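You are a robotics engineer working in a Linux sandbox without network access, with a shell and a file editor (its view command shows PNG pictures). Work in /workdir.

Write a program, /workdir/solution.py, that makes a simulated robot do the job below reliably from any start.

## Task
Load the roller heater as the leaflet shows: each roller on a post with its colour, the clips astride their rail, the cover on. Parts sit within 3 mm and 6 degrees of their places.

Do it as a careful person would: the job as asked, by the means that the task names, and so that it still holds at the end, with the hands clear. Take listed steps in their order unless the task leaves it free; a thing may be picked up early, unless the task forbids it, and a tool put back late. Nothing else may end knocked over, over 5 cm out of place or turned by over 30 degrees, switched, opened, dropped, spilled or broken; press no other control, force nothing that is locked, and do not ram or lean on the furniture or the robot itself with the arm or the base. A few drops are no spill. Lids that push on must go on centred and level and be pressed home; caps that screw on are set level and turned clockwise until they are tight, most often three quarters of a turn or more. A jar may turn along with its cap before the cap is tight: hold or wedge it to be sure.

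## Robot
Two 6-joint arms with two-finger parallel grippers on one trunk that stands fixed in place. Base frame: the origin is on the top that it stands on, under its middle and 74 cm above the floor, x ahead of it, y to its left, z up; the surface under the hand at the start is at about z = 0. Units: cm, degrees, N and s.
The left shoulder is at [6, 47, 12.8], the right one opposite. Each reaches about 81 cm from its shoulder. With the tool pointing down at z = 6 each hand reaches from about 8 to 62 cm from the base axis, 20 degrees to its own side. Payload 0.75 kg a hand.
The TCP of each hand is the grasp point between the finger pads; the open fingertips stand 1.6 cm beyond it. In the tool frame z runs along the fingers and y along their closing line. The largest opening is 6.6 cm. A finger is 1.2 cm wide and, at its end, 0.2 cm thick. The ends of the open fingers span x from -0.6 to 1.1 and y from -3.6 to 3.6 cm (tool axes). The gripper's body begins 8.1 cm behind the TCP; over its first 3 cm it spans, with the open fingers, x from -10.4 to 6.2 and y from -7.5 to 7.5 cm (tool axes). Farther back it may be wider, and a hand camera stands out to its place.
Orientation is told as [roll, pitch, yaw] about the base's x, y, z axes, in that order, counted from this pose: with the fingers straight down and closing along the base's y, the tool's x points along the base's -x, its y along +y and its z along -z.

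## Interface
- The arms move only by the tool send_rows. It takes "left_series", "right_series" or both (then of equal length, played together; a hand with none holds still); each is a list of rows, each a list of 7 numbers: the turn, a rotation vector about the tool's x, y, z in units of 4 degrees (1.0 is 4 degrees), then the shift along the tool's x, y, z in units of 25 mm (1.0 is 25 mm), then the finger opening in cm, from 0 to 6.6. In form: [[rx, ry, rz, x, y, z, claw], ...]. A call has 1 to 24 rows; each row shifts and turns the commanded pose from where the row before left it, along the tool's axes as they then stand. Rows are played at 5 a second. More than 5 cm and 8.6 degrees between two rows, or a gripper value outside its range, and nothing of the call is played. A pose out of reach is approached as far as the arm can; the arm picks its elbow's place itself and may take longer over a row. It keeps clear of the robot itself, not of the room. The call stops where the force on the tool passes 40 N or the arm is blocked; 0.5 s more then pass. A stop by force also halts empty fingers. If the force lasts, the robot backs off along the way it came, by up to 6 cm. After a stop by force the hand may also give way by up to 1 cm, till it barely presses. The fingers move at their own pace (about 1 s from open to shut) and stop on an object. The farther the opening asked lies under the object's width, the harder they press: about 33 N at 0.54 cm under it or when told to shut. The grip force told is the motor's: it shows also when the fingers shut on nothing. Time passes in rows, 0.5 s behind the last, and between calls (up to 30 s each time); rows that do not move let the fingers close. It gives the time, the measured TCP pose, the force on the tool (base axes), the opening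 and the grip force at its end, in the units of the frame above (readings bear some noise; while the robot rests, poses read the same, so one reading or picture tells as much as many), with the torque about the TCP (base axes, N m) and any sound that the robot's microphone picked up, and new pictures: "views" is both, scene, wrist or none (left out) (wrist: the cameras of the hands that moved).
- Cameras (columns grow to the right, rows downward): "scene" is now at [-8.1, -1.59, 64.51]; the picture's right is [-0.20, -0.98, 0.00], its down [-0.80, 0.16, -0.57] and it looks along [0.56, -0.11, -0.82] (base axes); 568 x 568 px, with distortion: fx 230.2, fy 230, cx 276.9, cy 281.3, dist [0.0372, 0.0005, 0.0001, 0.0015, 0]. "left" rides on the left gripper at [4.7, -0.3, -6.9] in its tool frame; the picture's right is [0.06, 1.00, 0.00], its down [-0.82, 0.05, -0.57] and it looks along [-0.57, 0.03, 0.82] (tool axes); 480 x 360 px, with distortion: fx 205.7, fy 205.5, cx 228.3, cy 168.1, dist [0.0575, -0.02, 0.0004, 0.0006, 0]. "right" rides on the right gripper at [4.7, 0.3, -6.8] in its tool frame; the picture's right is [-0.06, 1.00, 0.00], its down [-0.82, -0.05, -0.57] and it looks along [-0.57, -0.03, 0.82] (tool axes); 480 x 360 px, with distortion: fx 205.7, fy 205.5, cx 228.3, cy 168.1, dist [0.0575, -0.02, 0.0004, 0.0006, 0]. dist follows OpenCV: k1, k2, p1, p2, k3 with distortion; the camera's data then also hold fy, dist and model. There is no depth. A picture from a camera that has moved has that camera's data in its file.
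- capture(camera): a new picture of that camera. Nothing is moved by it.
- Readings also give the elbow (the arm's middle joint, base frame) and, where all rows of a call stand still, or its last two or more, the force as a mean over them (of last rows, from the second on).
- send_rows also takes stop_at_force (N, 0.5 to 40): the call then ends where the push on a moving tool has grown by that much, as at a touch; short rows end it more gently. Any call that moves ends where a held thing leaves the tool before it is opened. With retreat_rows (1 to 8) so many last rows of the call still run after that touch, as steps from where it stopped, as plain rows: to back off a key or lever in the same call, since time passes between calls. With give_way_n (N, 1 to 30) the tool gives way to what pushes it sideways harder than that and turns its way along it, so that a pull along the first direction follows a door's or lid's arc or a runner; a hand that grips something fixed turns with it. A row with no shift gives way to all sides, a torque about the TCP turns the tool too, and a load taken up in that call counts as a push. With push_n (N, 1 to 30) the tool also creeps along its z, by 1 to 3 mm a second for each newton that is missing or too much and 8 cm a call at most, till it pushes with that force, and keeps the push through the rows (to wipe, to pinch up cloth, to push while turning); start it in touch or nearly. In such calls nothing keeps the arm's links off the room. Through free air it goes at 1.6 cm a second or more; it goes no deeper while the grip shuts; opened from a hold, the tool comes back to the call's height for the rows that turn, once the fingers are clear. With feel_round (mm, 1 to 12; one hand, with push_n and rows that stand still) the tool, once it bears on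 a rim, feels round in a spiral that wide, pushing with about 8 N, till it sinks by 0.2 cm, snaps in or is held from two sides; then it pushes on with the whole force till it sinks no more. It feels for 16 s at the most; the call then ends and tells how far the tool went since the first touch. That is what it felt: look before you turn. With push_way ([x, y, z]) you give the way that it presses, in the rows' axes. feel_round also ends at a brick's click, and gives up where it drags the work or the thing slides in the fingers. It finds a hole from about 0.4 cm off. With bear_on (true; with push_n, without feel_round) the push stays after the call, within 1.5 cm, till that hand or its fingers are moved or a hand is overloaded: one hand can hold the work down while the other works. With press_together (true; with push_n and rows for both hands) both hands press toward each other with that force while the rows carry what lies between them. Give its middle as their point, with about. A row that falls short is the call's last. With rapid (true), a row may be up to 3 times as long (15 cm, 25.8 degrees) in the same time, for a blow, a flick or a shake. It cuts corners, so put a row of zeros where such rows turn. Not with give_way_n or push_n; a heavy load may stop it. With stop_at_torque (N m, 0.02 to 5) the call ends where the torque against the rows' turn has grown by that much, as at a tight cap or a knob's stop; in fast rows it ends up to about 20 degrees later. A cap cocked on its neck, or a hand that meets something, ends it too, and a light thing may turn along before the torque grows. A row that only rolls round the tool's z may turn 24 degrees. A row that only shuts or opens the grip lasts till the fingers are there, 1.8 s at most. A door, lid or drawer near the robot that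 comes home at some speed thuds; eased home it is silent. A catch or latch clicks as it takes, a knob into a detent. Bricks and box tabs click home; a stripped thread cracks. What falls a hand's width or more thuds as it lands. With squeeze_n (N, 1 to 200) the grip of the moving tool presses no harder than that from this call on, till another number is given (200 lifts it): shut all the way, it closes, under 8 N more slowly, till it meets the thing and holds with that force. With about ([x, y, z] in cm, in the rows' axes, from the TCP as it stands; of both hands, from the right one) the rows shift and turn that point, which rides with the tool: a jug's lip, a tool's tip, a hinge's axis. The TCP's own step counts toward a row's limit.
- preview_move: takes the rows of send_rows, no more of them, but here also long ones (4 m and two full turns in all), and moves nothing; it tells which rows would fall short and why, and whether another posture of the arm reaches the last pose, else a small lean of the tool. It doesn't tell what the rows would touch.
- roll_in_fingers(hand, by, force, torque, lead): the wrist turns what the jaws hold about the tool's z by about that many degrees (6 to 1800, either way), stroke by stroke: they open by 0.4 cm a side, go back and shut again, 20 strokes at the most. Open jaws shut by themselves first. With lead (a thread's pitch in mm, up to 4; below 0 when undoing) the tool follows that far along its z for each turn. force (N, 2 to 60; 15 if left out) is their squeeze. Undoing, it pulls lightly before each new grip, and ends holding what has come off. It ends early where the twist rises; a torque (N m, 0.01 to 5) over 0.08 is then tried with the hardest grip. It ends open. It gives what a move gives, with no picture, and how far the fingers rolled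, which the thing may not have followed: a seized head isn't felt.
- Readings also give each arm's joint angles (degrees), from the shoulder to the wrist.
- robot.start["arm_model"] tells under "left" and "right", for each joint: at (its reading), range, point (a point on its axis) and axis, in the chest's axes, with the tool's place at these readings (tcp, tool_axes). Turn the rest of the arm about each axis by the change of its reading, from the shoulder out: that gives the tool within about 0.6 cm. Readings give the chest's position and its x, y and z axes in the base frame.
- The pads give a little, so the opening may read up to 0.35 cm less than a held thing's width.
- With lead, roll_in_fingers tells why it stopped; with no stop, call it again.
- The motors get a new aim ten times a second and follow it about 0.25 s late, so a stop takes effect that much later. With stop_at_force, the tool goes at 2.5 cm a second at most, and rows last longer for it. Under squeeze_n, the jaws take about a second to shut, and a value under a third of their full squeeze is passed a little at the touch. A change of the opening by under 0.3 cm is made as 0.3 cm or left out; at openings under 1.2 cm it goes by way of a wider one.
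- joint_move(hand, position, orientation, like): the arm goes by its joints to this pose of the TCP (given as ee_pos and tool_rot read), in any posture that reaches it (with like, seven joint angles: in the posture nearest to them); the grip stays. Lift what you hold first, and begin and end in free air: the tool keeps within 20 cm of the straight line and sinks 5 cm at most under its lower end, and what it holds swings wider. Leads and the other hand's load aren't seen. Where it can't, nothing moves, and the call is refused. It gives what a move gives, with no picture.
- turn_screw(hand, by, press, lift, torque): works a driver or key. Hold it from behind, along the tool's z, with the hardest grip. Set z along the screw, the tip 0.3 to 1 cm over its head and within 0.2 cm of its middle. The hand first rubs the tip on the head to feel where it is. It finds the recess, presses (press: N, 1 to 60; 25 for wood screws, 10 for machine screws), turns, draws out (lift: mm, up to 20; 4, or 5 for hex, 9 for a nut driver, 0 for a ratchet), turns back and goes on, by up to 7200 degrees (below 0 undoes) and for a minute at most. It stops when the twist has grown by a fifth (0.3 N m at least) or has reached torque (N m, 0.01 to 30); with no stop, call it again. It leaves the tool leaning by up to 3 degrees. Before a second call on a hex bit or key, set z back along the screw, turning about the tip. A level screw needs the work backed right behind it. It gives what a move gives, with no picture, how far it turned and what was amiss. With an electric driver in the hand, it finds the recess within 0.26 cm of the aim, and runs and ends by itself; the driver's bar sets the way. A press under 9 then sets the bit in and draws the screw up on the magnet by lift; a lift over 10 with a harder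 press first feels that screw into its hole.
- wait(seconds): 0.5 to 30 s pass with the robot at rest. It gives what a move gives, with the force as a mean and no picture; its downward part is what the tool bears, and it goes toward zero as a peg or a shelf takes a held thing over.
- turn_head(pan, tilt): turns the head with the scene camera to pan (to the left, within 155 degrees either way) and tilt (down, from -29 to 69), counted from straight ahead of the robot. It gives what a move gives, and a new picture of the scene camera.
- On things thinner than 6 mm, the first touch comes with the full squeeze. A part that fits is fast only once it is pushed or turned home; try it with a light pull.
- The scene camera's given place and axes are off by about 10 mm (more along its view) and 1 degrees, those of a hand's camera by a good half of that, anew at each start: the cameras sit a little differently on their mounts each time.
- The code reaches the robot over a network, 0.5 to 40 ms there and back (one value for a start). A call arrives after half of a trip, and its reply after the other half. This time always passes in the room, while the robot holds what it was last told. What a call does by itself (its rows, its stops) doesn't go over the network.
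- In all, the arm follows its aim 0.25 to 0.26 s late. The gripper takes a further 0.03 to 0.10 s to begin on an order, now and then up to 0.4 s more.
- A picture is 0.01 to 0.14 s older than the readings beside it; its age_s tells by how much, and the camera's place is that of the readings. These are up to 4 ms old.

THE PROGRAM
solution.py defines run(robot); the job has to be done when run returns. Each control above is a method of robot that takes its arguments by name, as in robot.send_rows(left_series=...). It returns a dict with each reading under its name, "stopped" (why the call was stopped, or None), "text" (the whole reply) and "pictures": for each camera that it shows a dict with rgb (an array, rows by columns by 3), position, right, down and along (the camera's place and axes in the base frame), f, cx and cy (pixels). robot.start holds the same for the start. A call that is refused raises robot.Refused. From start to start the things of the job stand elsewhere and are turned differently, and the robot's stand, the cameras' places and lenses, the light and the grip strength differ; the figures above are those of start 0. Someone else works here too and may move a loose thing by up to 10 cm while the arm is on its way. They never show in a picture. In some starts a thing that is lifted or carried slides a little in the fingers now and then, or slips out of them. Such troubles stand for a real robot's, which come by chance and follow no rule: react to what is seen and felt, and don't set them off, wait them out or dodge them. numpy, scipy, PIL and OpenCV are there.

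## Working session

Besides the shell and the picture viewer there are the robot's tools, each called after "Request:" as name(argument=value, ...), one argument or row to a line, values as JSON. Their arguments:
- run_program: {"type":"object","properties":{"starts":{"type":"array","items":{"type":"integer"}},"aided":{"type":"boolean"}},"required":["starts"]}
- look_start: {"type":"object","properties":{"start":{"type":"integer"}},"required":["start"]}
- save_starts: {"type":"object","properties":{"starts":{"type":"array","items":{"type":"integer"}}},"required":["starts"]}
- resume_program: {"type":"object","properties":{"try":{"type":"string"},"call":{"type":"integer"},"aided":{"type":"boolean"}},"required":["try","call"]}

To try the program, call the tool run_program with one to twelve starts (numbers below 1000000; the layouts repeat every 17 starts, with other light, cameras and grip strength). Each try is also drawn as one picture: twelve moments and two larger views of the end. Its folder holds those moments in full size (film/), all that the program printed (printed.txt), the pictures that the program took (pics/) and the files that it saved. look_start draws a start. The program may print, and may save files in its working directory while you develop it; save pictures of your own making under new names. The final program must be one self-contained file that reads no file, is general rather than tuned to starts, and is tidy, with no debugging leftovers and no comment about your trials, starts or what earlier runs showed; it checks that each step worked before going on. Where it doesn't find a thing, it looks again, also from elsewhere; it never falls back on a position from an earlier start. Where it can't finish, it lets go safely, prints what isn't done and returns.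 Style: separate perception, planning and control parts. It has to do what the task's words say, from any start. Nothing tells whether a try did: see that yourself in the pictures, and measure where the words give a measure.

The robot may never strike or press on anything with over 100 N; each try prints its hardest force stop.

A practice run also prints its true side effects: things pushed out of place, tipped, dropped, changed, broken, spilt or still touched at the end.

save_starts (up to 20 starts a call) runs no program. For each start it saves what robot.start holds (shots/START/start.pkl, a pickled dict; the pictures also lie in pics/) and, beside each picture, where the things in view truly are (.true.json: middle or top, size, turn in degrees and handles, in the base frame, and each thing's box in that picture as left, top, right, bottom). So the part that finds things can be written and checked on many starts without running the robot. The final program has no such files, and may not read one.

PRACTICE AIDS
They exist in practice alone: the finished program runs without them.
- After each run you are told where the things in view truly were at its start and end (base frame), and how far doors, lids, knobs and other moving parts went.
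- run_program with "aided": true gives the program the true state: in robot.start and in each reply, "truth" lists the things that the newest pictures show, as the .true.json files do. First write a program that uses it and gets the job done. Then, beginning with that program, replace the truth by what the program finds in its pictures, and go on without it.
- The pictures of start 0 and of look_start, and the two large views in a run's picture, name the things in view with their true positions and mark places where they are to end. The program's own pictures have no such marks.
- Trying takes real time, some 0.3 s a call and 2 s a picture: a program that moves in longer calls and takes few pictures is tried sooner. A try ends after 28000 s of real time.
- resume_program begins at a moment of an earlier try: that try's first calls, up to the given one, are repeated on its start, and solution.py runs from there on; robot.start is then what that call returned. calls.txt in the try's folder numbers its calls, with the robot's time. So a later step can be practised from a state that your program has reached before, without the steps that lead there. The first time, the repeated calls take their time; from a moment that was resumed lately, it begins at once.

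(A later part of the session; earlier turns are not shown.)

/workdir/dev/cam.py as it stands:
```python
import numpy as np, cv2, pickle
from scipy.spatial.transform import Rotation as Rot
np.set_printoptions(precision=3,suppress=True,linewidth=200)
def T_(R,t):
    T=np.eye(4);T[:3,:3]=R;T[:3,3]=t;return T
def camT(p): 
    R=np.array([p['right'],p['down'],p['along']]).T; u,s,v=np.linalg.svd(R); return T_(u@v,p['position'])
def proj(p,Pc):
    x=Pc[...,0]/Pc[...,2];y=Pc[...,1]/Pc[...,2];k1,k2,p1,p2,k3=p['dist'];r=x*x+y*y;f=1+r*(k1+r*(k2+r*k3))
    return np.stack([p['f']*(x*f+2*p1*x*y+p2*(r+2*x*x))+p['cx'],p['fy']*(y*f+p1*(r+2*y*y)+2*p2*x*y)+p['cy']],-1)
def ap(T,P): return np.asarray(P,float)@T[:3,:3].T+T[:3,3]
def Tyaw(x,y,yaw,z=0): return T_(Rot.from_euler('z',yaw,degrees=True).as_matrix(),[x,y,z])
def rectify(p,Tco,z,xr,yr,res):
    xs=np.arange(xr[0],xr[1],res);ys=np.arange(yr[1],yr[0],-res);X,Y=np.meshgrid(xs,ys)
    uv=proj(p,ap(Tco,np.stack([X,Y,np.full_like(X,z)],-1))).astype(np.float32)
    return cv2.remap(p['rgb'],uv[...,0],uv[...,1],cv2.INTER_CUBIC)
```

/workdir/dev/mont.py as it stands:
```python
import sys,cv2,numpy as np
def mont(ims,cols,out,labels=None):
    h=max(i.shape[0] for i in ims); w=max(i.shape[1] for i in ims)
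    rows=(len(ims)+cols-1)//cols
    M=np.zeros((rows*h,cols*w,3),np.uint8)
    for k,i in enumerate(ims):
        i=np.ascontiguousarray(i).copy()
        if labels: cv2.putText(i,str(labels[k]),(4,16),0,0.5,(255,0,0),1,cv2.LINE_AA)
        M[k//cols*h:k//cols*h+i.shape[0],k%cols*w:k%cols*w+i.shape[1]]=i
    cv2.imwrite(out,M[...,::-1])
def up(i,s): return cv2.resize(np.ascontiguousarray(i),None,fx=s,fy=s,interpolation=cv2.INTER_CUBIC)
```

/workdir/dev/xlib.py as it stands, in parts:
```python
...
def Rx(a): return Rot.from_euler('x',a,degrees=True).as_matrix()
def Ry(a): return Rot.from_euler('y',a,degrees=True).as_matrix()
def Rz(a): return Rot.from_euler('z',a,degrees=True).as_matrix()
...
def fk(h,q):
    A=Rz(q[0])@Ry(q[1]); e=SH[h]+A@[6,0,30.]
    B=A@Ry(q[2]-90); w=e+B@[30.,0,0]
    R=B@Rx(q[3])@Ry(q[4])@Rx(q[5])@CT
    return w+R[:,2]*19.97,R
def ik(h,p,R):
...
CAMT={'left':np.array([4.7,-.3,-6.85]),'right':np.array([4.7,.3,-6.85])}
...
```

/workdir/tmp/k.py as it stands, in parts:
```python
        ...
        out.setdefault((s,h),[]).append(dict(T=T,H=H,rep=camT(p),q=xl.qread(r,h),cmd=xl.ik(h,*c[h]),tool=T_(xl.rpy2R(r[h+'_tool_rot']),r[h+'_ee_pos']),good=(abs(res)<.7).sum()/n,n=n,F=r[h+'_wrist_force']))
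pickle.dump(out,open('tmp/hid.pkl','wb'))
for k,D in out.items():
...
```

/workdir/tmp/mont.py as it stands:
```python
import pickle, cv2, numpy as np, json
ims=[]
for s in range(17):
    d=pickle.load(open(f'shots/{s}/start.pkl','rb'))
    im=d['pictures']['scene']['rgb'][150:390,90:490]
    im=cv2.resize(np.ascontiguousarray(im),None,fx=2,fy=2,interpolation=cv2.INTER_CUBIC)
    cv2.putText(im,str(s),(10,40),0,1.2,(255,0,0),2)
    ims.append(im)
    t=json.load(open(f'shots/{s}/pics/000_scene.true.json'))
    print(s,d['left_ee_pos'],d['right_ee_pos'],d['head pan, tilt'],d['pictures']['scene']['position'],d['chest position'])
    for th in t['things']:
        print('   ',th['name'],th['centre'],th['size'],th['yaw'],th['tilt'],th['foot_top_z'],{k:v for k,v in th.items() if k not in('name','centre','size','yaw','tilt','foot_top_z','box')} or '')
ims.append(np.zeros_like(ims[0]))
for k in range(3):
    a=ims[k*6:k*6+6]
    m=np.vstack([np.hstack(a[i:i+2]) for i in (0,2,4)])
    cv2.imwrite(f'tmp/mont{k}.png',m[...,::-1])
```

```bash
cd /workdir; rm tmp/mont.py; rm -rf tmp/__pycache__; cat > tmp/k2.py <<'E'
import sys; sys.path.insert(0,'dev')
from cam import *; import xlib as xl
from scipy.optimize import least_squares
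out=pickle.load(open('tmp/hid.pkl','rb'))
def tw(x): return T_(Rot.from_rotvec(np.radians(x[:3])).as_matrix(),x[3:])
MOUNT={h:None for h in('left','right')}
for (s,h),D in out.items():
    M=np.linalg.inv(D[0]['tool'])@D[0]['rep']; M[:3,3]=xl.CAMT[h]; MOUNT[h]=M
def grav(h,q):
    a=np.radians; t3=np.cos(a(90-q[1]-q[2])); t2=np.sin(a(q[1]+11.3)); p,R=xl.fk(h,q); B=xl.Rz(q[0])@xl.Ry(q[1]+q[2]-90)
    m=np.cross(R[:,2],[0,0,-1.]); return np.array([0,t2,t3,m@B[:,0],m@(B@xl.Rx(q[3]))[:,1],0])
for terms in (['off'],['off','gain'],['off','dir'],['off','grav'],['off','gsign'],['off','dir','gain','grav','gsign']):
  print(terms)
  for (s,h),D in out.items():
    if s in(4,7) and len(terms)<5: continue
    D=[d for d in D if d['good']>.6]
    for d in D: d['qq']=xl.ik(h,d['tool'][:3,3],d['tool'][:3,:3])
    sig={'off':3,'gain':1,'dir':.5,'grav':1,'gsign':.5}
    S=np.r_[[.7]*3,[.6]*3,.05,.05,.3,np.repeat([sig[t] for t in terms],6)]
    def res(x,prior=True):
        r=[]
        for d in D:
            q=d['qq'].copy(); g=grav(h,q)
            for k,t in enumerate(terms): q=q+x[9+6*k:15+6*k]*{'off':1,'gain':(d['qq']-np.mean([e['qq'] for e in D],0))/60,'dir':np.tanh((d['cmd']-d['qq'])/.15),'grav':g,'gsign':np.tanh(g/.03)}[t]
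            p,R=xl.fk(h,q); C=T_(R,p)@MOUNT[h]@tw(x[:6]); H=d['H']@Tyaw(*x[6:9]); tr=H@np.linalg.inv(d['T'])
            r+=[*np.degrees(Rot.from_matrix(tr[:3,:3]@C[:3,:3].T).as_rotvec())/.1,*(tr[:3,3]-C[:3,3])/.04]
        return np.r_[r,x/S] if prior else np.reshape(r,(-1,6))*([.1]*3+[.04]*3)
    x=least_squares(res,np.zeros(len(S))).x
    print(' ',s,h[0],'rms',res(x,False).std(0).round(2),'mnt',x[:6].round(1),*[f'{t} {x[9+6*k:15+6*k].round(1)}' for k,t in enumerate(terms) if len(terms)<5 or t=='dir'])
E
time python3 tmp/k2.py
```

```text
['off']
  0 r rms [0.16 0.23 0.05 0.07 0.05 0.03] mnt [-0.7 -0.1  0.2 -0.   0.5  0.9] off [ 0.2  0.5 -0.8 -1.8  1.6  3.4]
  0 l rms [0.16 0.15 0.05 0.06 0.05 0.04] mnt [-0.3  0.2  0.1 -0.1  0.2  0.3] off [-0.3 -0.2  0.3 -0.5 -1.4 -0.9]
  2 r rms [0.19 0.15 0.09 0.07 0.07 0.06] mnt [ 0.2  0.3  0.1 -0.6 -0.1 -0.5] off [-0.3 -0.3  0.5  1.2 -1.2 -3. ]
  2 l rms [0.17 0.12 0.06 0.05 0.06 0.04] mnt [ 0.3  0.5  0.5 -0.   0.2 -1.2] off [ 0.5 -0.2  0.4  0.3  1.5  1.9]
  9 r rms [0.26 0.09 0.05 0.04 0.1  0.04] mnt [-0.1 -0.1  0.4 -0.1  0.2 -0.1] off [ 0.5  0.4 -0.6 -0.4 -0.1  6.8]
  9 l rms [0.11 0.08 0.08 0.04 0.03 0.12] mnt [ 0.1  0.3 -0.2  0.2 -0.3 -0. ] off [ 0.4 -0.3  0.1 -0.4  0.4 -5.2]
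  13 r rms [0.22 0.16 0.09 0.06 0.1  0.06] mnt [-0.1  0.3  0.1 -0.2  0.3 -0.6] off [-1.8 -0.7  1.   4.3  0.4 -1.6]
  13 l rms [0.4  0.22 0.09 0.08 0.14 0.05] mnt [-0.1  0.2  0.2 -0.  -0.3 -0. ] off [ 1.1 -0.8  0.7 -3.8 -1.   0.7]
['off', 'gain']
  0 r rms [0.16 0.19 0.06 0.07 0.05 0.03] mnt [-0.7 -0.1  0.2 -0.   0.5  0.9] off [ 0.2  0.6 -1.  -1.8  1.8  3.4] gain [-0.2 -0.   0.1 -0.7 -0.4  0. ]
  0 l rms [0.15 0.14 0.05 0.06 0.05 0.04] mnt [-0.4  0.2  0.1 -0.1  0.1  0.5] off [-0.3 -0.5  0.6 -0.5 -1.5 -1. ] gain [ 0.5  0.  -0.1 -0.2  0.   0.1]
  2 r rms [0.19 0.14 0.11 0.06 0.07 0.05] mnt [ 0.2  0.3  0.1 -0.6 -0.2 -0.3] off [-0.3 -0.4  0.2  1.2 -0.8 -3.1] gain [0.6 0.2 0.4 0.1 0.1 0. ]
  2 l rms [0.15 0.12 0.07 0.05 0.05 0.04] mnt [ 0.3  0.5  0.5 -0.   0.3 -1.3] off [ 0.5 -0.1  0.4  0.3  1.5  2. ] gain [-0.3  0.1  0.2 -0.3  0.5  0. ]
  9 r rms [0.24 0.09 0.07 0.03 0.1  0.04] mnt [-0.1 -0.1  0.4 -0.1  0.2 -0.1] off [ 0.5  0.4 -0.6 -0.4 -0.   6.8] gain [ 0.4 -0.4 -0.1  0.1 -0.4  0. ]
  9 l rms [0.1  0.07 0.09 0.04 0.03 0.12] mnt [ 0.1  0.3 -0.2  0.3 -0.2 -0.1] off [ 0.4 -0.2  0.2 -0.4  0.3 -5.1] gain [-0.1 -0.2 -0.  -0.1  0.4  0. ]
  13 r rms [0.2  0.15 0.09 0.06 0.09 0.05] mnt [-0.1  0.3  0.1 -0.2  0.2 -0.5] off [-1.8 -0.4  0.2  4.3  0.9 -1.6] gain [-0.4  1.   1.1 -0.2  0.6 -0. ]
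  13 l rms [0.39 0.22 0.12 0.08 0.14 0.05] mnt [-0.1  0.2  0.2 -0.  -0.3  0. ] off [ 1.1 -1.1  1.1 -3.8 -1.1  0.7] gain [ 0.9 -0.  -0.3 -0.8 -0.2  0. ]
['off', 'dir']
  0 r rms [0.16 0.22 0.07 0.07 0.06 0.03] mnt [-0.7 -0.1  0.2 -0.   0.5  0.9] off [ 0.1  0.5 -0.8 -1.7  1.6  3.3] dir [-0.1  0.   0.  -0.1 -0.1  0. ]
  0 l rms [0.16 0.14 0.05 0.06 0.05 0.04] mnt [-0.3  0.2  0.1 -0.1  0.2  0.4] off [-0.3 -0.3  0.3 -0.4 -1.4 -0.9] dir [0.  0.  0.  0.1 0.  0. ]
  2 r rms [0.18 0.15 0.1  0.06 0.07 0.06] mnt [ 0.1  0.3  0.1 -0.6 -0.1 -0.5] off [-0.3 -0.3  0.5  1.2 -1.2 -3. ] dir [ 0.1 -0.  -0.   0.1 -0.   0. ]
  2 l rms [0.17 0.12 0.07 0.04 0.06 0.03] mnt [ 0.3  0.5  0.5 -0.   0.2 -1.2] off [ 0.5 -0.2  0.4  0.2  1.5  1.9] dir [-0. -0.  0. -0.  0.  0.]
  9 r rms [0.24 0.09 0.05 0.04 0.1  0.04] mnt [-0.1 -0.   0.4 -0.1  0.2 -0.2] off [ 0.4  0.5 -0.6 -0.2 -0.1  6.8] dir [-0.  -0.1 -0.  -0.2 -0.  -0. ]
  9 l rms [0.11 0.08 0.08 0.04 0.03 0.12] mnt [ 0.1  0.3 -0.2  0.2 -0.3 -0. ] off [ 0.3 -0.3  0.2 -0.1  0.4 -5.2] dir [ 0.  -0.  -0.1  0.3 -0.   0. ]
  13 r rms [0.21 0.16 0.09 0.07 0.11 0.05] mnt [-0.1  0.3  0.1 -0.2  0.3 -0.6] off [-1.9 -0.7  1.1  4.2  0.5 -1.6] dir [-0.   0.   0.   0.1  0.1 -0.1]
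  13 l rms [0.36 0.22 0.1  0.08 0.14 0.05] mnt [-0.1  0.1  0.2 -0.  -0.3 -0. ] off [ 1.  -0.8  0.7 -4.5 -0.9  0.8] dir [ 0.1  0.1  0.1 -0.8  0.1 -0.1]
['off', 'grav']
  0 r rms [0.15 0.19 0.06 0.08 0.06 0.03] mnt [-0.6 -0.1  0.2 -0.   0.5  1. ] off [ 0.2  0.6 -0.9 -1.8  1.8  3.4] grav [ 0.  -0.1 -0.1  0.7  0.9  0. ]
  0 l rms [0.16 0.14 0.05 0.06 0.05 0.04] mnt [-0.4  0.2  0.1 -0.1  0.2  0.4] off [-0.3 -0.3  0.6 -0.5 -1.4 -0.9] grav [-0.   0.1 -0.3  0.3 -0.2  0. ]
  2 r rms [0.19 0.14 0.09 0.07 0.07 0.05] mnt [ 0.2  0.3  0.1 -0.6 -0.1 -0.5] off [-0.3 -0.1  1.5  1.2 -1.2 -3. ] grav [ 0.  -0.3 -1.1 -0.2  0.   0. ]
  2 l rms [0.15 0.12 0.07 0.04 0.06 0.04] mnt [ 0.3  0.5  0.5 -0.   0.2 -1.2] off [ 0.5 -0.3  1.3  0.3  1.5  1.9] grav [-0.   0.  -0.8  0.2 -0.4  0. ]
  9 r rms [0.25 0.09 0.05 0.03 0.1  0.04] mnt [-0.1 -0.1  0.4 -0.1  0.2 -0.2] off [ 0.5  0.6 -0.4 -0.4 -0.1  6.8] grav [-0.  -0.4 -0.2 -0.1  0.   0. ]
  9 l rms [0.1  0.07 0.09 0.04 0.03 0.12] mnt [ 0.1  0.3 -0.2  0.2 -0.2 -0.1] off [ 0.4 -0.2  0.4 -0.4  0.6 -5.1] grav [-0.  -0.2 -0.2  0.1 -0.7  0. ]
  13 r rms [0.22 0.16 0.09 0.06 0.1  0.05] mnt [-0.1  0.3  0.1 -0.2  0.3 -0.6] off [-1.8 -0.6  2.   4.3  0.5 -1.6] grav [-0.  -0.1 -1.   0.1 -0.   0. ]
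  13 l rms [0.39 0.22 0.09 0.08 0.14 0.05] mnt [-0.1  0.2  0.2 -0.  -0.4  0. ] off [ 1.1 -1.1  1.3 -3.8 -0.9  0.7] grav [ 0.   0.3 -0.5  1.   0.2  0. ]
['off', 'gsign']
  0 r rms [0.17 0.2  0.06 0.07 0.05 0.03] mnt [-0.6 -0.1  0.2 -0.   0.5  0.9] off [ 0.2  0.5 -0.8 -1.8  1.7  3.4] gsign [ 0.   0.  -0.   0.1  0.1  0. ]
  0 l rms [0.15 0.15 0.05 0.06 0.06 0.04] mnt [-0.4  0.2  0.1 -0.1  0.2  0.3] off [-0.3 -0.2  0.3 -0.5 -1.4 -0.9] gsign [-0.  -0.   0.   0.1 -0.1  0. ]
  2 r rms [0.19 0.14 0.09 0.07 0.07 0.06] mnt [ 0.2  0.3  0.1 -0.6 -0.1 -0.5] off [-0.3 -0.3  0.5  1.2 -1.2 -3. ] gsign [-0. -0.  0. -0.  0.  0.]
  2 l rms [0.16 0.12 0.06 0.05 0.06 0.04] mnt [ 0.3  0.5  0.5 -0.   0.2 -1.2] off [ 0.5 -0.2  0.4  0.3  1.5  1.9] gsign [ 0.  -0.   0.   0.1 -0.   0. ]
  9 r rms [0.26 0.08 0.05 0.03 0.1  0.04] mnt [-0.1 -0.1  0.4 -0.1  0.2 -0.1] off [ 0.5  0.5 -0.6 -0.4 -0.1  6.8] gsign [ 0.  -0.1 -0.   0.  -0.   0. ]
  9 l rms [0.11 0.08 0.08 0.04 0.03 0.12] mnt [ 0.1  0.3 -0.2  0.2 -0.3 -0. ] off [ 0.4 -0.3  0.2 -0.4  0.5 -5.2] gsign [-0. -0.  0.  0. -0.  0.]
  13 r rms [0.22 0.16 0.09 0.06 0.1  0.06] mnt [-0.1  0.3  0.1 -0.2  0.3 -0.6] off [-1.8 -0.7  1.   4.3  0.4 -1.6] gsign [ 0. -0.  0. -0. -0.  0.]
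  13 l rms [0.38 0.23 0.09 0.08 0.15 0.05] mnt [-0.1  0.1  0.2 -0.  -0.3  0. ] off [ 1.1 -0.8  0.6 -3.8 -0.9  0.7] gsign [-0.  -0.   0.   0.1  0.1  0. ]
['off', 'dir', 'gain', 'grav', 'gsign']
  0 r rms [0.15 0.19 0.08 0.07 0.05 0.03] mnt [-0.7 -0.1  0.2 -0.   0.5  0.9] dir [-0.1  0.   0.  -0.  -0.   0. ]
  0 l rms [0.14 0.14 0.05 0.06 0.05 0.03] mnt [-0.4  0.2  0.1 -0.1  0.1  0.5] dir [ 0.   0.  -0.   0.1  0.  -0. ]
  2 r rms [0.17 0.13 0.12 0.06 0.07 0.05] mnt [ 0.1  0.3  0.1 -0.6 -0.2 -0.3] dir [ 0.1 -0.  -0.   0.2 -0.   0. ]
  2 l rms [0.14 0.12 0.06 0.05 0.05 0.04] mnt [ 0.3  0.5  0.5 -0.   0.3 -1.3] dir [-0. -0.  0.  0. -0. -0.]
  4 r rms [0.15 0.08 0.06 0.04 0.06 0.04] mnt [-0.7 -0.  -0.1  0.1 -0.2 -0.2] dir [ 0.  -0.  -0.  -0.1 -0.   0. ]
  4 l rms [0.17 0.14 0.1  0.08 0.07 0.04] mnt [ 0.6  0.1  0.2 -0.  -0.1  0. ] dir [ 0.  -0.1 -0.  -0.   0.  -0.1]
  7 r rms [0.09 0.21 0.07 0.08 0.04 0.03] mnt [-0.4  0.1  0.1  0.2 -0.4 -0.8] dir [-0.  -0.  -0.  -0.4 -0.  -0.1]
  7 l rms [0.14 0.2  0.07 0.08 0.06 0.04] mnt [ 0.7  0.3  0.1 -0.3 -0.2 -0.2] dir [ 0.   0.  -0.   0.1 -0.  -0. ]
  9 r rms [0.21 0.09 0.07 0.04 0.1  0.04] mnt [-0.1 -0.   0.4 -0.1  0.2 -0.1] dir [-0.1 -0.  -0.  -0.3  0.  -0.1]
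  9 l rms [0.09 0.07 0.09 0.04 0.03 0.11] mnt [ 0.1  0.3 -0.2  0.3 -0.2 -0.1] dir [ 0.  -0.  -0.1  0.1 -0.   0. ]
  13 r rms [0.18 0.14 0.07 0.07 0.09 0.04] mnt [-0.1  0.3  0.1 -0.2  0.2 -0.5] dir [ 0.   0.   0.   0.2  0.1 -0.1]
  13 l rms [0.33 0.22 0.12 0.08 0.14 0.05] mnt [-0.1  0.1  0.2 -0.  -0.4  0.1] dir [ 0.1  0.1  0.1 -1.   0.1 -0.1]
real	0m40.847s
user	0m40.878s
sys	0m0.062s
```

```bash
cd /workdir && ls . dev tmp runs && cat dev/xlib.py && cat dev/cam.py dev/mont.py
```

```text
.:
dev
pics
runs
shots
solution.py
start0
tmp

dev:
cam.py
fit0.py
mont.py
xlib.py

runs:
002_start1
003_start0
004_start15
005_start1
006_start0
006_start13
006_start2
006_start4
006_start7
006_start9

tmp:
a.png
b.png
ba.pkl
ba.py
hid.pkl
k.py
k2.py
mont0.png
mont1.png
mont2.png
import numpy as np, pickle, time
from scipy.spatial.transform import Rotation as Rot
R0=np.diag([-1.,1.,-1.])
def rpy2R(r): return Rot.from_euler('xyz',r,degrees=True).as_matrix()@R0
def R2rpy(R): return Rot.from_matrix(R@R0).as_euler('xyz',degrees=True)
LOG=[]
class X:
    def __init__(s,robot):
        s.r=robot; s.last=robot.start; s.cmd={}; s.claw={}
        LOG.append(('start',None,robot.start))
        for h in('left','right'):
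            s.cmd[h]=s.meas(h); s.claw[h]=6.6
    def meas(s,h): return np.array(s.last[h+'_ee_pos'],float),rpy2R(s.last[h+'_tool_rot'])
    def note(s,tag,rep):
        if 'left_ee_pos' in rep or 'right_ee_pos' in rep: s.last={**s.last,**rep}
        LOG.append((tag,{h:(s.cmd[h][0].copy(),s.cmd[h][1].copy()) for h in s.cmd},rep)); return rep
    def go(s,h,p,rpy=None,claw=None,step=3.,astep=6.,tag='',hold=0,**kw):
        p=np.array(p,float); p0,Ra=s.cmd[h]; R=Ra if rpy is None else (rpy2R(rpy) if np.ndim(rpy)==1 else rpy)
        if claw is not None: s.claw[h]=claw
        rv=Rot.from_matrix(Ra.T@R).as_rotvec()
        n=int(max(1,np.ceil(np.linalg.norm(p-p0)/step),np.ceil(np.degrees(np.linalg.norm(rv))/astep)))
        rows=[];Rc=Ra
        for i in range(n):
            d=Rc.T@(p-p0)/n
            rows.append([*map(float,np.degrees(rv/n)/4),*map(float,d/2.5),s.claw[h]])
            Rc=Rc@Rot.from_rotvec(rv/n).as_matrix()
        rows+=[[0,0,0,0,0,0,s.claw[h]]]*hold
        views=kw.pop('views',None)
        while rows:
            a,rows=rows[:24],rows[24:]
            k=dict(kw)
            if views and not rows: k['views']=views
            rep=s.r.send_rows(**{h+'_series':a},**k)
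            if rep['stopped']: print('STOP',rep['stopped']); break
        s.cmd[h]=(p,R); s.note(tag,rep)
        pm,Rm=s.meas(h)
        print(tag,h,'t',rep['time_s'],'cmd',p.round(2),R2rpy(R).round(1),'err',(pm-p).round(2),np.degrees(Rot.from_matrix(Rm@R.T).as_rotvec()).round(1),'F',rep[h+'_wrist_force'],'w',rep[h+'_gripper_width'],rep[h+'_grasp_force'],'q',rep[h+'_joint angles'])
        return rep
def save(): pickle.dump(LOG,open('log.pkl','wb'))
def Rx(a): return Rot.from_euler('x',a,degrees=True).as_matrix()
def Ry(a): return Rot.from_euler('y',a,degrees=True).as_matrix()
def Rz(a): return Rot.from_euler('z',a,degrees=True).as_matrix()
CT=np.array([[0,0,1.],[0,1,0],[-1,0,0]])
SH={'left':np.array([6,47,12.8]),'right':np.array([6,-47,12.8])}
SG={'left':np.array([-1,1,1,-1,1,-1.]),'right':np.ones(6)}
def qread(rep,h): return np.array(rep[h+'_joint angles'])[[0,1,3,4,5,6]]*SG[h]
def fk(h,q):
    A=Rz(q[0])@Ry(q[1]); e=SH[h]+A@[6,0,30.]
    B=A@Ry(q[2]-90); w=e+B@[30.,0,0]
    R=B@Rx(q[3])@Ry(q[4])@Rx(q[5])@CT
    return w+R[:,2]*19.97,R
def ik(h,p,R):
    w=np.array(p)-R[:,2]*19.97-SH[h]
    a1=np.degrees(np.arctan2(w[1],w[0])); r=np.hypot(w[0],w[1]); d=np.linalg.norm(w); L1=np.hypot(6,30);L2=30
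    c=(d*d-L1*L1-L2*L2)/(2*L1*L2)
    if abs(c)>1: return None
    b=np.arccos(c); el=np.arctan2(w[2],r)+np.arctan2(L2*np.sin(b),L1+L2*np.cos(b))
    a2=78.69-np.degrees(el); a3=np.degrees(b)+11.31
    M=(Rz(a1)@Ry(a2+a3-90)).T@R@CT.T
    a4,a5,a6=Rot.from_matrix(M).as_euler('XYX',degrees=True)
    return np.array([a1,a2,a3,a4,a5,a6])
CAMT={'left':np.array([4.7,-.3,-6.85]),'right':np.array([4.7,.3,-6.85])}
def camgo(x,h,c,pitch,yaw,**kw):
    R=rpy2R([0,-pitch,yaw]); p=np.array(c,float)-R@CAMT[h]
    q=ik(h,p,R)
    if q is None or q[2]<22 or q[2]>175 or q[4]>124: print('unreachable',c,pitch,yaw,q); return
    kw.setdefault('views','wrist')
    return x.go(h,p,R,hold=1,**kw)
def settle(x,h,p,rpy=None,n=2,**kw):
    p=np.array(p,float); v=kw.pop('views',None)
    x.go(h,p,rpy,**kw)
    for i in range(n):
        e=p-x.meas(h)[0]
        if np.linalg.norm(e)<.15: break
        x.go(h,x.cmd[h][0]+e,hold=1,tag='fix')
    if v: snap(x,h,kw.get('tag',''))
def snap(x,h,tag=''):
    r=x.r.capture(camera=h); LOG.append((tag,None,{**x.last,**r})); return r
def near(x,name,p):
    for t,c,r in LOG[::-1]:
        T=[a for a in r.get('truth',[]) if name in a['name']]
        if T:
            a=min(T,key=lambda a:np.linalg.norm(np.array(a['centre'][:2])-p))
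            if np.linalg.norm(np.array(a['centre'][:2])-p)<11: return a
import numpy as np, cv2, pickle
from scipy.spatial.transform import Rotation as Rot
np.set_printoptions(precision=3,suppress=True,linewidth=200)
def T_(R,t):
    T=np.eye(4);T[:3,:3]=R;T[:3,3]=t;return T
def camT(p): 
    R=np.array([p['right'],p['down'],p['along']]).T; u,s,v=np.linalg.svd(R); return T_(u@v,p['position'])
def proj(p,Pc):
    x=Pc[...,0]/Pc[...,2];y=Pc[...,1]/Pc[...,2];k1,k2,p1,p2,k3=p['dist'];r=x*x+y*y;f=1+r*(k1+r*(k2+r*k3))
    return np.stack([p['f']*(x*f+2*p1*x*y+p2*(r+2*x*x))+p['cx'],p['fy']*(y*f+p1*(r+2*y*y)+2*p2*x*y)+p['cy']],-1)
def ap(T,P): return np.asarray(P,float)@T[:3,:3].T+T[:3,3]
def Tyaw(x,y,yaw,z=0): return T_(Rot.from_euler('z',yaw,degrees=True).as_matrix(),[x,y,z])
def rectify(p,Tco,z,xr,yr,res):
    xs=np.arange(xr[0],xr[1],res);ys=np.arange(yr[1],yr[0],-res);X,Y=np.meshgrid(xs,ys)
    uv=proj(p,ap(Tco,np.stack([X,Y,np.full_like(X,z)],-1))).astype(np.float32)
    return cv2.remap(p['rgb'],uv[...,0],uv[...,1],cv2.INTER_CUBIC)
import sys,cv2,numpy as np
def mont(ims,cols,out,labels=None):
    h=max(i.shape[0] for i in ims); w=max(i.shape[1] for i in ims)
    rows=(len(ims)+cols-1)//cols
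    M=np.zeros((rows*h,cols*w,3),np.uint8)
    for k,i in enumerate(ims):
        i=np.ascontiguousarray(i).copy()
        if labels: cv2.putText(i,str(labels[k]),(4,16),0,0.5,(255,0,0),1,cv2.LINE_AA)
        M[k//cols*h:k//cols*h+i.shape[0],k%cols*w:k%cols*w+i.shape[1]]=i
    cv2.imwrite(out,M[...,::-1])
def up(i,s): return cv2.resize(np.ascontiguousarray(i),None,fx=s,fy=s,interpolation=cv2.INTER_CUBIC)
```

```bash
cd /workdir && cat dev/fit0.py && cat tmp/ba.py | head -80
```

```text
"""First version of the edge fitter, with free geometry (development only)."""
import numpy as np, cv2, pickle
from scipy.spatial.transform import Rotation as Rot
from cam import *
UP=np.array([0,0,1.])
def unit(v): return v/np.maximum(np.linalg.norm(v,axis=-1,keepdims=True),1e-9)
CH={'dark':-np.ones(3)/3,'light':np.ones(3)/3,'purple':np.array([.35,-1,.65]),'pink':np.array([1,-1,0.]),'green':np.array([-1,.6,.4]),'yellow':np.array([.6,.4,-1]),'blue':np.array([-.7,0,1.])}
class View:
    def __init__(s,p):
        h,w=p['rgb'].shape[:2]; s.K=np.array([[p['f'],0,p['cx']],[0,p['fy'],p['cy']],[0,0,1.]])
        mx,my=cv2.initUndistortRectifyMap(s.K,np.array(p['dist']),None,s.K,(w,h),cv2.CV_32FC1)
        s.rgb=cv2.remap(p['rgb'].astype(np.float32),mx,my,cv2.INTER_CUBIC,borderMode=cv2.BORDER_REPLICATE)
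        s.blind=(mx<1)|(my<1)|(mx>w-2)|(my>h-2); s.f=p['f']
    def proj(s,P): return P[...,:2]/P[...,2:]*[s.K[0,0],s.K[1,1]]+s.K[:2,2]
    def sample(s,uv,img=None):
        uv=uv.astype(np.float32); return cv2.remap(s.rgb if img is None else img,uv[...,0],uv[...,1],cv2.INTER_LINEAR,borderMode=cv2.BORDER_CONSTANT,borderValue=1)
class Model:
    def __init__(s): s.boxes=[];s.cyls=[];s.E=[]
    def edge(s,P,T,A,B,rho,mat,ch,out=None):
        n=len(P); b=lambda v:np.broadcast_to(np.asarray(v,float),(n,3))
        s.E.append((P,b(T),b(A),b(B),np.full(n,rho),[mat]*n,[ch]*n,[out]*n))
    def circle(s,x,y,z,r,rho,mat,ch,n,B,out=None):
        a=np.arange(n)*2*np.pi/n; o=np.stack([np.cos(a),np.sin(a),0*a],1)
        s.edge(np.array([x,y,z])+o*r,np.cross(UP,o),o,B,rho,mat,ch,out)
    def line(s,a,b,A,B,rho,mat,ch,n,out=None):
        a=np.array(a,float);b=np.array(b,float);t=(np.arange(n)+.5)[:,None]/n
        s.edge(a+t*(b-a),unit(b-a),A,B,rho,mat,ch,out)
    def box(s,c,half,z0,z1,rho,mat,ch,n,foot=True,vert=0):
        s.boxes.append(([c[0]-half[0],c[1]-half[1],z0],[c[0]+half[0],c[1]+half[1],z1],mat))
        if not ch: return
        c=np.array([*c,0.])
        for k in range(4):
            o=np.array([(1,0,0),(0,1,0),(-1,0,0),(0,-1,0)][k],float); t=np.cross(UP,o); a,b=half[k%2],half[1-k%2]
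            if n[k%2]:
                s.line(c+o*(a-rho)-t*(b-rho)+UP*(z1-rho),c+o*(a-rho)+t*(b-rho)+UP*(z1-rho),o,UP,rho,mat,ch,n[k%2])
                if foot: s.line(c+o*a-t*(b-rho)+UP*z0,c+o*a+t*(b-rho)+UP*z0,o,-UP,0,mat,ch,n[k%2])
            if vert: s.line(c+o*(a-rho)+t*(b-rho)+UP*z0,c+o*(a-rho)+t*(b-rho)+UP*(z1-rho),o,t,rho,mat,ch,vert)
    def done(s):
        s.P,s.T,s.A,s.B,s.rho=[np.concatenate([e[i] for e in s.E]) for i in range(5)]
        s.mat,s.ch,s.out=[np.array(sum([e[i] for e in s.E],[])) for i in(5,6,7)]
        s.W=np.array([CH[c] for c in s.ch]); return s
    def sil(s,C):
        n=unit(np.cross(s.T,s.P-C)); n*=np.sign((n*(s.A+s.B)).sum(1))[:,None]
        ok=((n*s.A).sum(1)>-.02)&((n*s.B).sum(1)>-.02)
        return s.P+n*s.rho[:,None],n,ok
    def cast(s,C,P):
        d=unit(P-C); best=np.full(len(P),1e9); mat=np.full(len(P),'none',dtype='<U12')
        with np.errstate(all='ignore'):
            for lo,hi,m in s.boxes:
                a=(lo-C)/d;b=(hi-C)/d;t0=np.minimum(a,b).max(1);t1=np.maximum(a,b).min(1)
                k=(t0<t1)&(t0>0)&(t0<best);best[k]=t0[k];mat[k]=m
            for x,y,r,z0,z1,m in s.cyls:
                o=C[:2]-[x,y];a=(d[:,:2]**2).sum(1);b=d[:,:2]@o;q=np.sqrt(b*b-a*(o@o-r*r))
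                za=(z0-C[2])/d[:,2];zb=(z1-C[2])/d[:,2]
                t0=np.maximum((-b-q)/a,np.minimum(za,zb));t1=np.minimum((-b+q)/a,np.maximum(za,zb))
                k=(t0<t1)&(t0>0)&(t0<best);best[k]=t0[k];mat[k]=m
        return mat
def measure(v,m,Tco,R,thr=4.):
    C=np.linalg.inv(Tco)[:3,3]; P,n,ok=m.sil(C); Pc=ap(Tco,P); ok&=Pc[:,2]>2
    dl=(2.5*np.abs(Pc[:,2])/v.f)[:,None]
    a=m.cast(C,P-n*dl);b=m.cast(C,P+n*dl); ok&=(a==m.mat)&(b!=m.mat)
    for i in np.nonzero(ok)[0]:
        if m.out[i] and b[i] not in m.out[i].split(): ok[i]=False
        if not m.out[i] and b[i]=='metal': ok[i]=False
    uv=v.proj(Pc); t=unit(v.proj(ap(Tco,P+.01*m.T))-uv); nn=np.stack([t[:,1],-t[:,0]],1)
    nn*=np.sign(((v.proj(ap(Tco,P+.01*n))-uv)*nn).sum(1))[:,None]
    ok&=(np.abs(uv)<2000).all(1)
    i=np.nonzero(ok)[0]; s=np.arange(-R-2,R+2.01,.5)
    L=uv[i,None]+s[None,:,None]*nn[i,None]
    prof=sum(v.sample(L+k*t[i,None]) for k in(-1,0,1))/3
    bl=v.sample(L,v.blind.astype(np.float32))>0.01
    g=(prof*m.W[i,None]).sum(2); g=cv2.GaussianBlur(g,(0,0),1.4,sigmaY=.01); g=g[:,:-2]-g[:,2:]; s=s[1:-1]
    g[bl[:,1:-1]]=0
    k=np.argmax((g*np.exp(-.5*(s/R)**2))[:,2:-2],1)+2; r=np.arange(len(i))
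    k+=(g[r,k+1]>g[r,k]).astype(int)-(g[r,k-1]>g[r,k]).astype(int)
    a,b,c=g[r,k-1],g[r,k],g[r,k+1]; good=(b>thr)&(b>=a)&(b>=c)&~bl[:,len(s)//2-3:len(s)//2+5].any(1)&(a!=0)&(c!=0)
    off=s[k]+.25*(a-c)/np.minimum(a-2*b+c,-1e-6)
    return i[good],(uv[i]+off[:,None]*nn[i])[good],nn[i][good],(~bl[:,len(s)//2]).sum()
def twist(x): return T_(Rot.from_rotvec(x[:3]).as_matrix(),x[3:])
def resid(v,m,Tco,i,q,nn):
    P=m.sil(np.linalg.inv(Tco)[:3,3])[0][i]; return ((v.proj(ap(Tco,P))-q)*nn).sum(1)
def jac(v,m,Tco,i,q,nn):
    r=resid(v,m,Tco,i,q,nn); return r,np.stack([(resid(v,m,twist(np.eye(6)[k]*1e-5)@Tco,i,q,nn)-r)/1e-5 for k in range(6)],1)
def fit(v,m,Tco,Rs=(16,12,8,5,3,3)):
    for R in Rs:
        i,q,nn,n=measure(v,m,Tco,R)
        for it in range(4):
            r,J=jac(v,m,Tco,i,q,nn); w=1/(1+(r/(R/4))**2)
            x=-np.linalg.solve(J.T@(J*w[:,None])+np.diag([3e3]*3+[10]*3),J.T@(w*r)); Tco=twist(x)@Tco
    return Tco,r,n
def draw(v,m,Tco,s=2,R=3):
    im=cv2.resize(np.clip(v.rgb,0,255).astype(np.uint8),None,fx=s,fy=s,interpolation=cv2.INTER_CUBIC)
    i,q,nn,n=measure(v,m,Tco,R); r=resid(v,m,Tco,i,q,nn)
    for p,e,k in zip(q,r,nn):
        p=(p+k*e+.5)*s-.5; cv2.circle(im,tuple((p*16).astype(int)),20,(0,255,0) if abs(e)<.7 else (255,0,0),-1,cv2.LINE_AA,4)
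    return im[::-1,::-1]
def darkmask(v,thr=45):
    m=(cv2.GaussianBlur(v.rgb.max(2),(0,0),1)<thr).astype(np.uint8); m=cv2.morphologyEx(m,cv2.MORPH_OPEN,np.ones((9,9)))
    n,l,st,_=cv2.connectedComponentsWithStats(m); m=np.isin(l,[k for k in range(1,n) if st[k,4]>8000])
    return cv2.dilate(m.astype(np.uint8),np.ones((13,13)))>0
import sys; sys.path.insert(0,'dev')
from fit0 import *; from mont import *
G=dict(bz=4.,brho=.3,dx=13.,dy=7.,dz=4.6,drho=.15,p0=-10.3,pp=5.2,py=3.3,pr=2.05,m0=-11.,mp=3.9,my=-4.1,mr=1.65,s0=.5,sp=3.2,sy=-4.1,sr=1.3,
 Pr=1.,Mr=.7,Sr=.5,prho=.2,rx=10.7,rt=.25,rl=6.4,rz=6.4,vp=3.2,vx=.8,vy=.15,vz=5.1,ry=0.,pz=9.6)
def heater(g):
    m=Model(); g=type('g',(),g)
    m.box((0,0),(13.5,7.5),0,g.bz,g.brho,'white','blue',(25,45),foot=False,vert=6)
    m.box((0,0),(g.dx,g.dy),g.bz,g.dz,g.drho,'deck','dark',(25,45))
    for c,x0,p,y,r,pr,n in(('purple',g.p0,g.pp,g.py,g.pr,g.Pr,4),('pink',g.m0,g.mp,g.my,g.mr,g.Mr,3),('green',g.s0,g.sp,g.sy,g.sr,g.Sr,3)):
        for k in range(n):
            x=x0+k*p; m.cyls+=[(x,y,r,g.dz,g.dz+.02,c),(x,y,pr,g.dz,g.pz,'metal')]
            m.circle(x,y,g.dz+.02,r,0,c,c,28,0*UP,'deck')
            m.circle(x,y,g.pz-g.prho,pr-g.prho,g.prho,'metal','light',20,UP,'deck')
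            for sgn in(0,1):
                m.line((x,y,g.dz+2.5),(x,y,g.pz-.4),0*UP,0*UP,pr,'metal','light',6,'deck'); m.E[-1]=(*m.E[-1],sgn)
    m.box((g.rx,g.ry),(g.rt,g.rl),g.dz,g.rz,.05,'rail','light',(24,2),vert=3)
    for k in range(-2,3): m.box((g.rx,g.ry+k*g.vp),(g.vx,g.vy),g.dz,g.vz,.05,'rail','light',(1,8),vert=1)
    m.side=np.concatenate([np.full(len(e[0]),(2*e[8]-1) if len(e)>8 else 0) for e in m.E])
    m.done()
    def sil(C,s=m):
        n=unit(np.cross(s.T,s.P-C)); n*=np.where(s.side,s.side,np.sign((n*(s.A+s.B)).sum(1)))[:,None]
        return s.P+n*s.rho[:,None],n,((n*s.A).sum(1)>-.02)&((n*s.B).sum(1)>-.02)
    m.sil=sil
    return m
if __name__=='__main__':
    L=pickle.load(open('runs/004_start15/log.pkl','rb')); H=Tyaw(29.2,-.3,-91)
    V=[];Ts=[];ids=[2,3,4,5,6,7,8,9,10,11,12,13,15,17,18,19]; m=heater(G)
    for i in ids:
        p=L[i][2]['pictures']['right']; v=View(p); v.blind|=darkmask(v); T,r,n=fit(v,m,np.linalg.inv(camT(p))@H,(20,16,16,12,8,5,3)); V.append(v);Ts.append(T); print(i,len(r),n,np.median(abs(r)))
    names=list(G)
    for it,R in enumerate((6,5,4,3,3,3,3,3)):
        m=heater(G); ms=[heater({**G,k:G[k]+1e-4}) for k in names]; A=np.eye(len(names))*30;b=np.zeros(len(names)); keep=[];rs=[]
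        for v,T in zip(V,Ts):
            i,q,nn,n=measure(v,m,T,R); r,J=jac(v,m,T,i,q,nn); Jg=np.stack([(resid(v,mm,T,i,q,nn)-r)/1e-4 for mm in ms],1); w=1/(1+(r/(R/5))**2)
            Hi=np.linalg.inv(J.T@(J*w[:,None])+np.eye(6)); X=J.T@(Jg*w[:,None]); gp=J.T@(w*r)
            A+=Jg.T@(Jg*w[:,None])-X.T@Hi@X; b+=Jg.T@(w*r)-X.T@Hi@gp; keep.append((Hi,X,gp)); rs.append(np.median(abs(r)))
        k=names.index('pz'); A[k,k]+=1e9
        d=-np.linalg.solve(A,b)
        for k,e in zip(names,d): G[k]+=e
        Ts=[twist(-Hi@(gp+X@d))@T for (Hi,X,gp),T in zip(keep,Ts)]
    print(np.array(rs)); print({k:round(float(x),3) for k,x in G.items()})
    pickle.dump((G,ids,Ts),open('tmp/ba.pkl','wb')); m=heater(G)
    mont([draw(V[k],m,Ts[k])[160:660,240:760] for k in(1,3,6,8,10,14)],3,'tmp/a.png')
    for i,T in zip(ids,Ts):
        rep=camT(L[i][2]['pictures']['right']); tr=H@np.linalg.inv(T)
        print(i,'dp',tr[:3,3]-rep[:3,3],'dr world',np.degrees(Rot.from_matrix(tr[:3,:3]@rep[:3,:3].T).as_rotvec()).round(2),L[i][2]['right_joint angles'])
```

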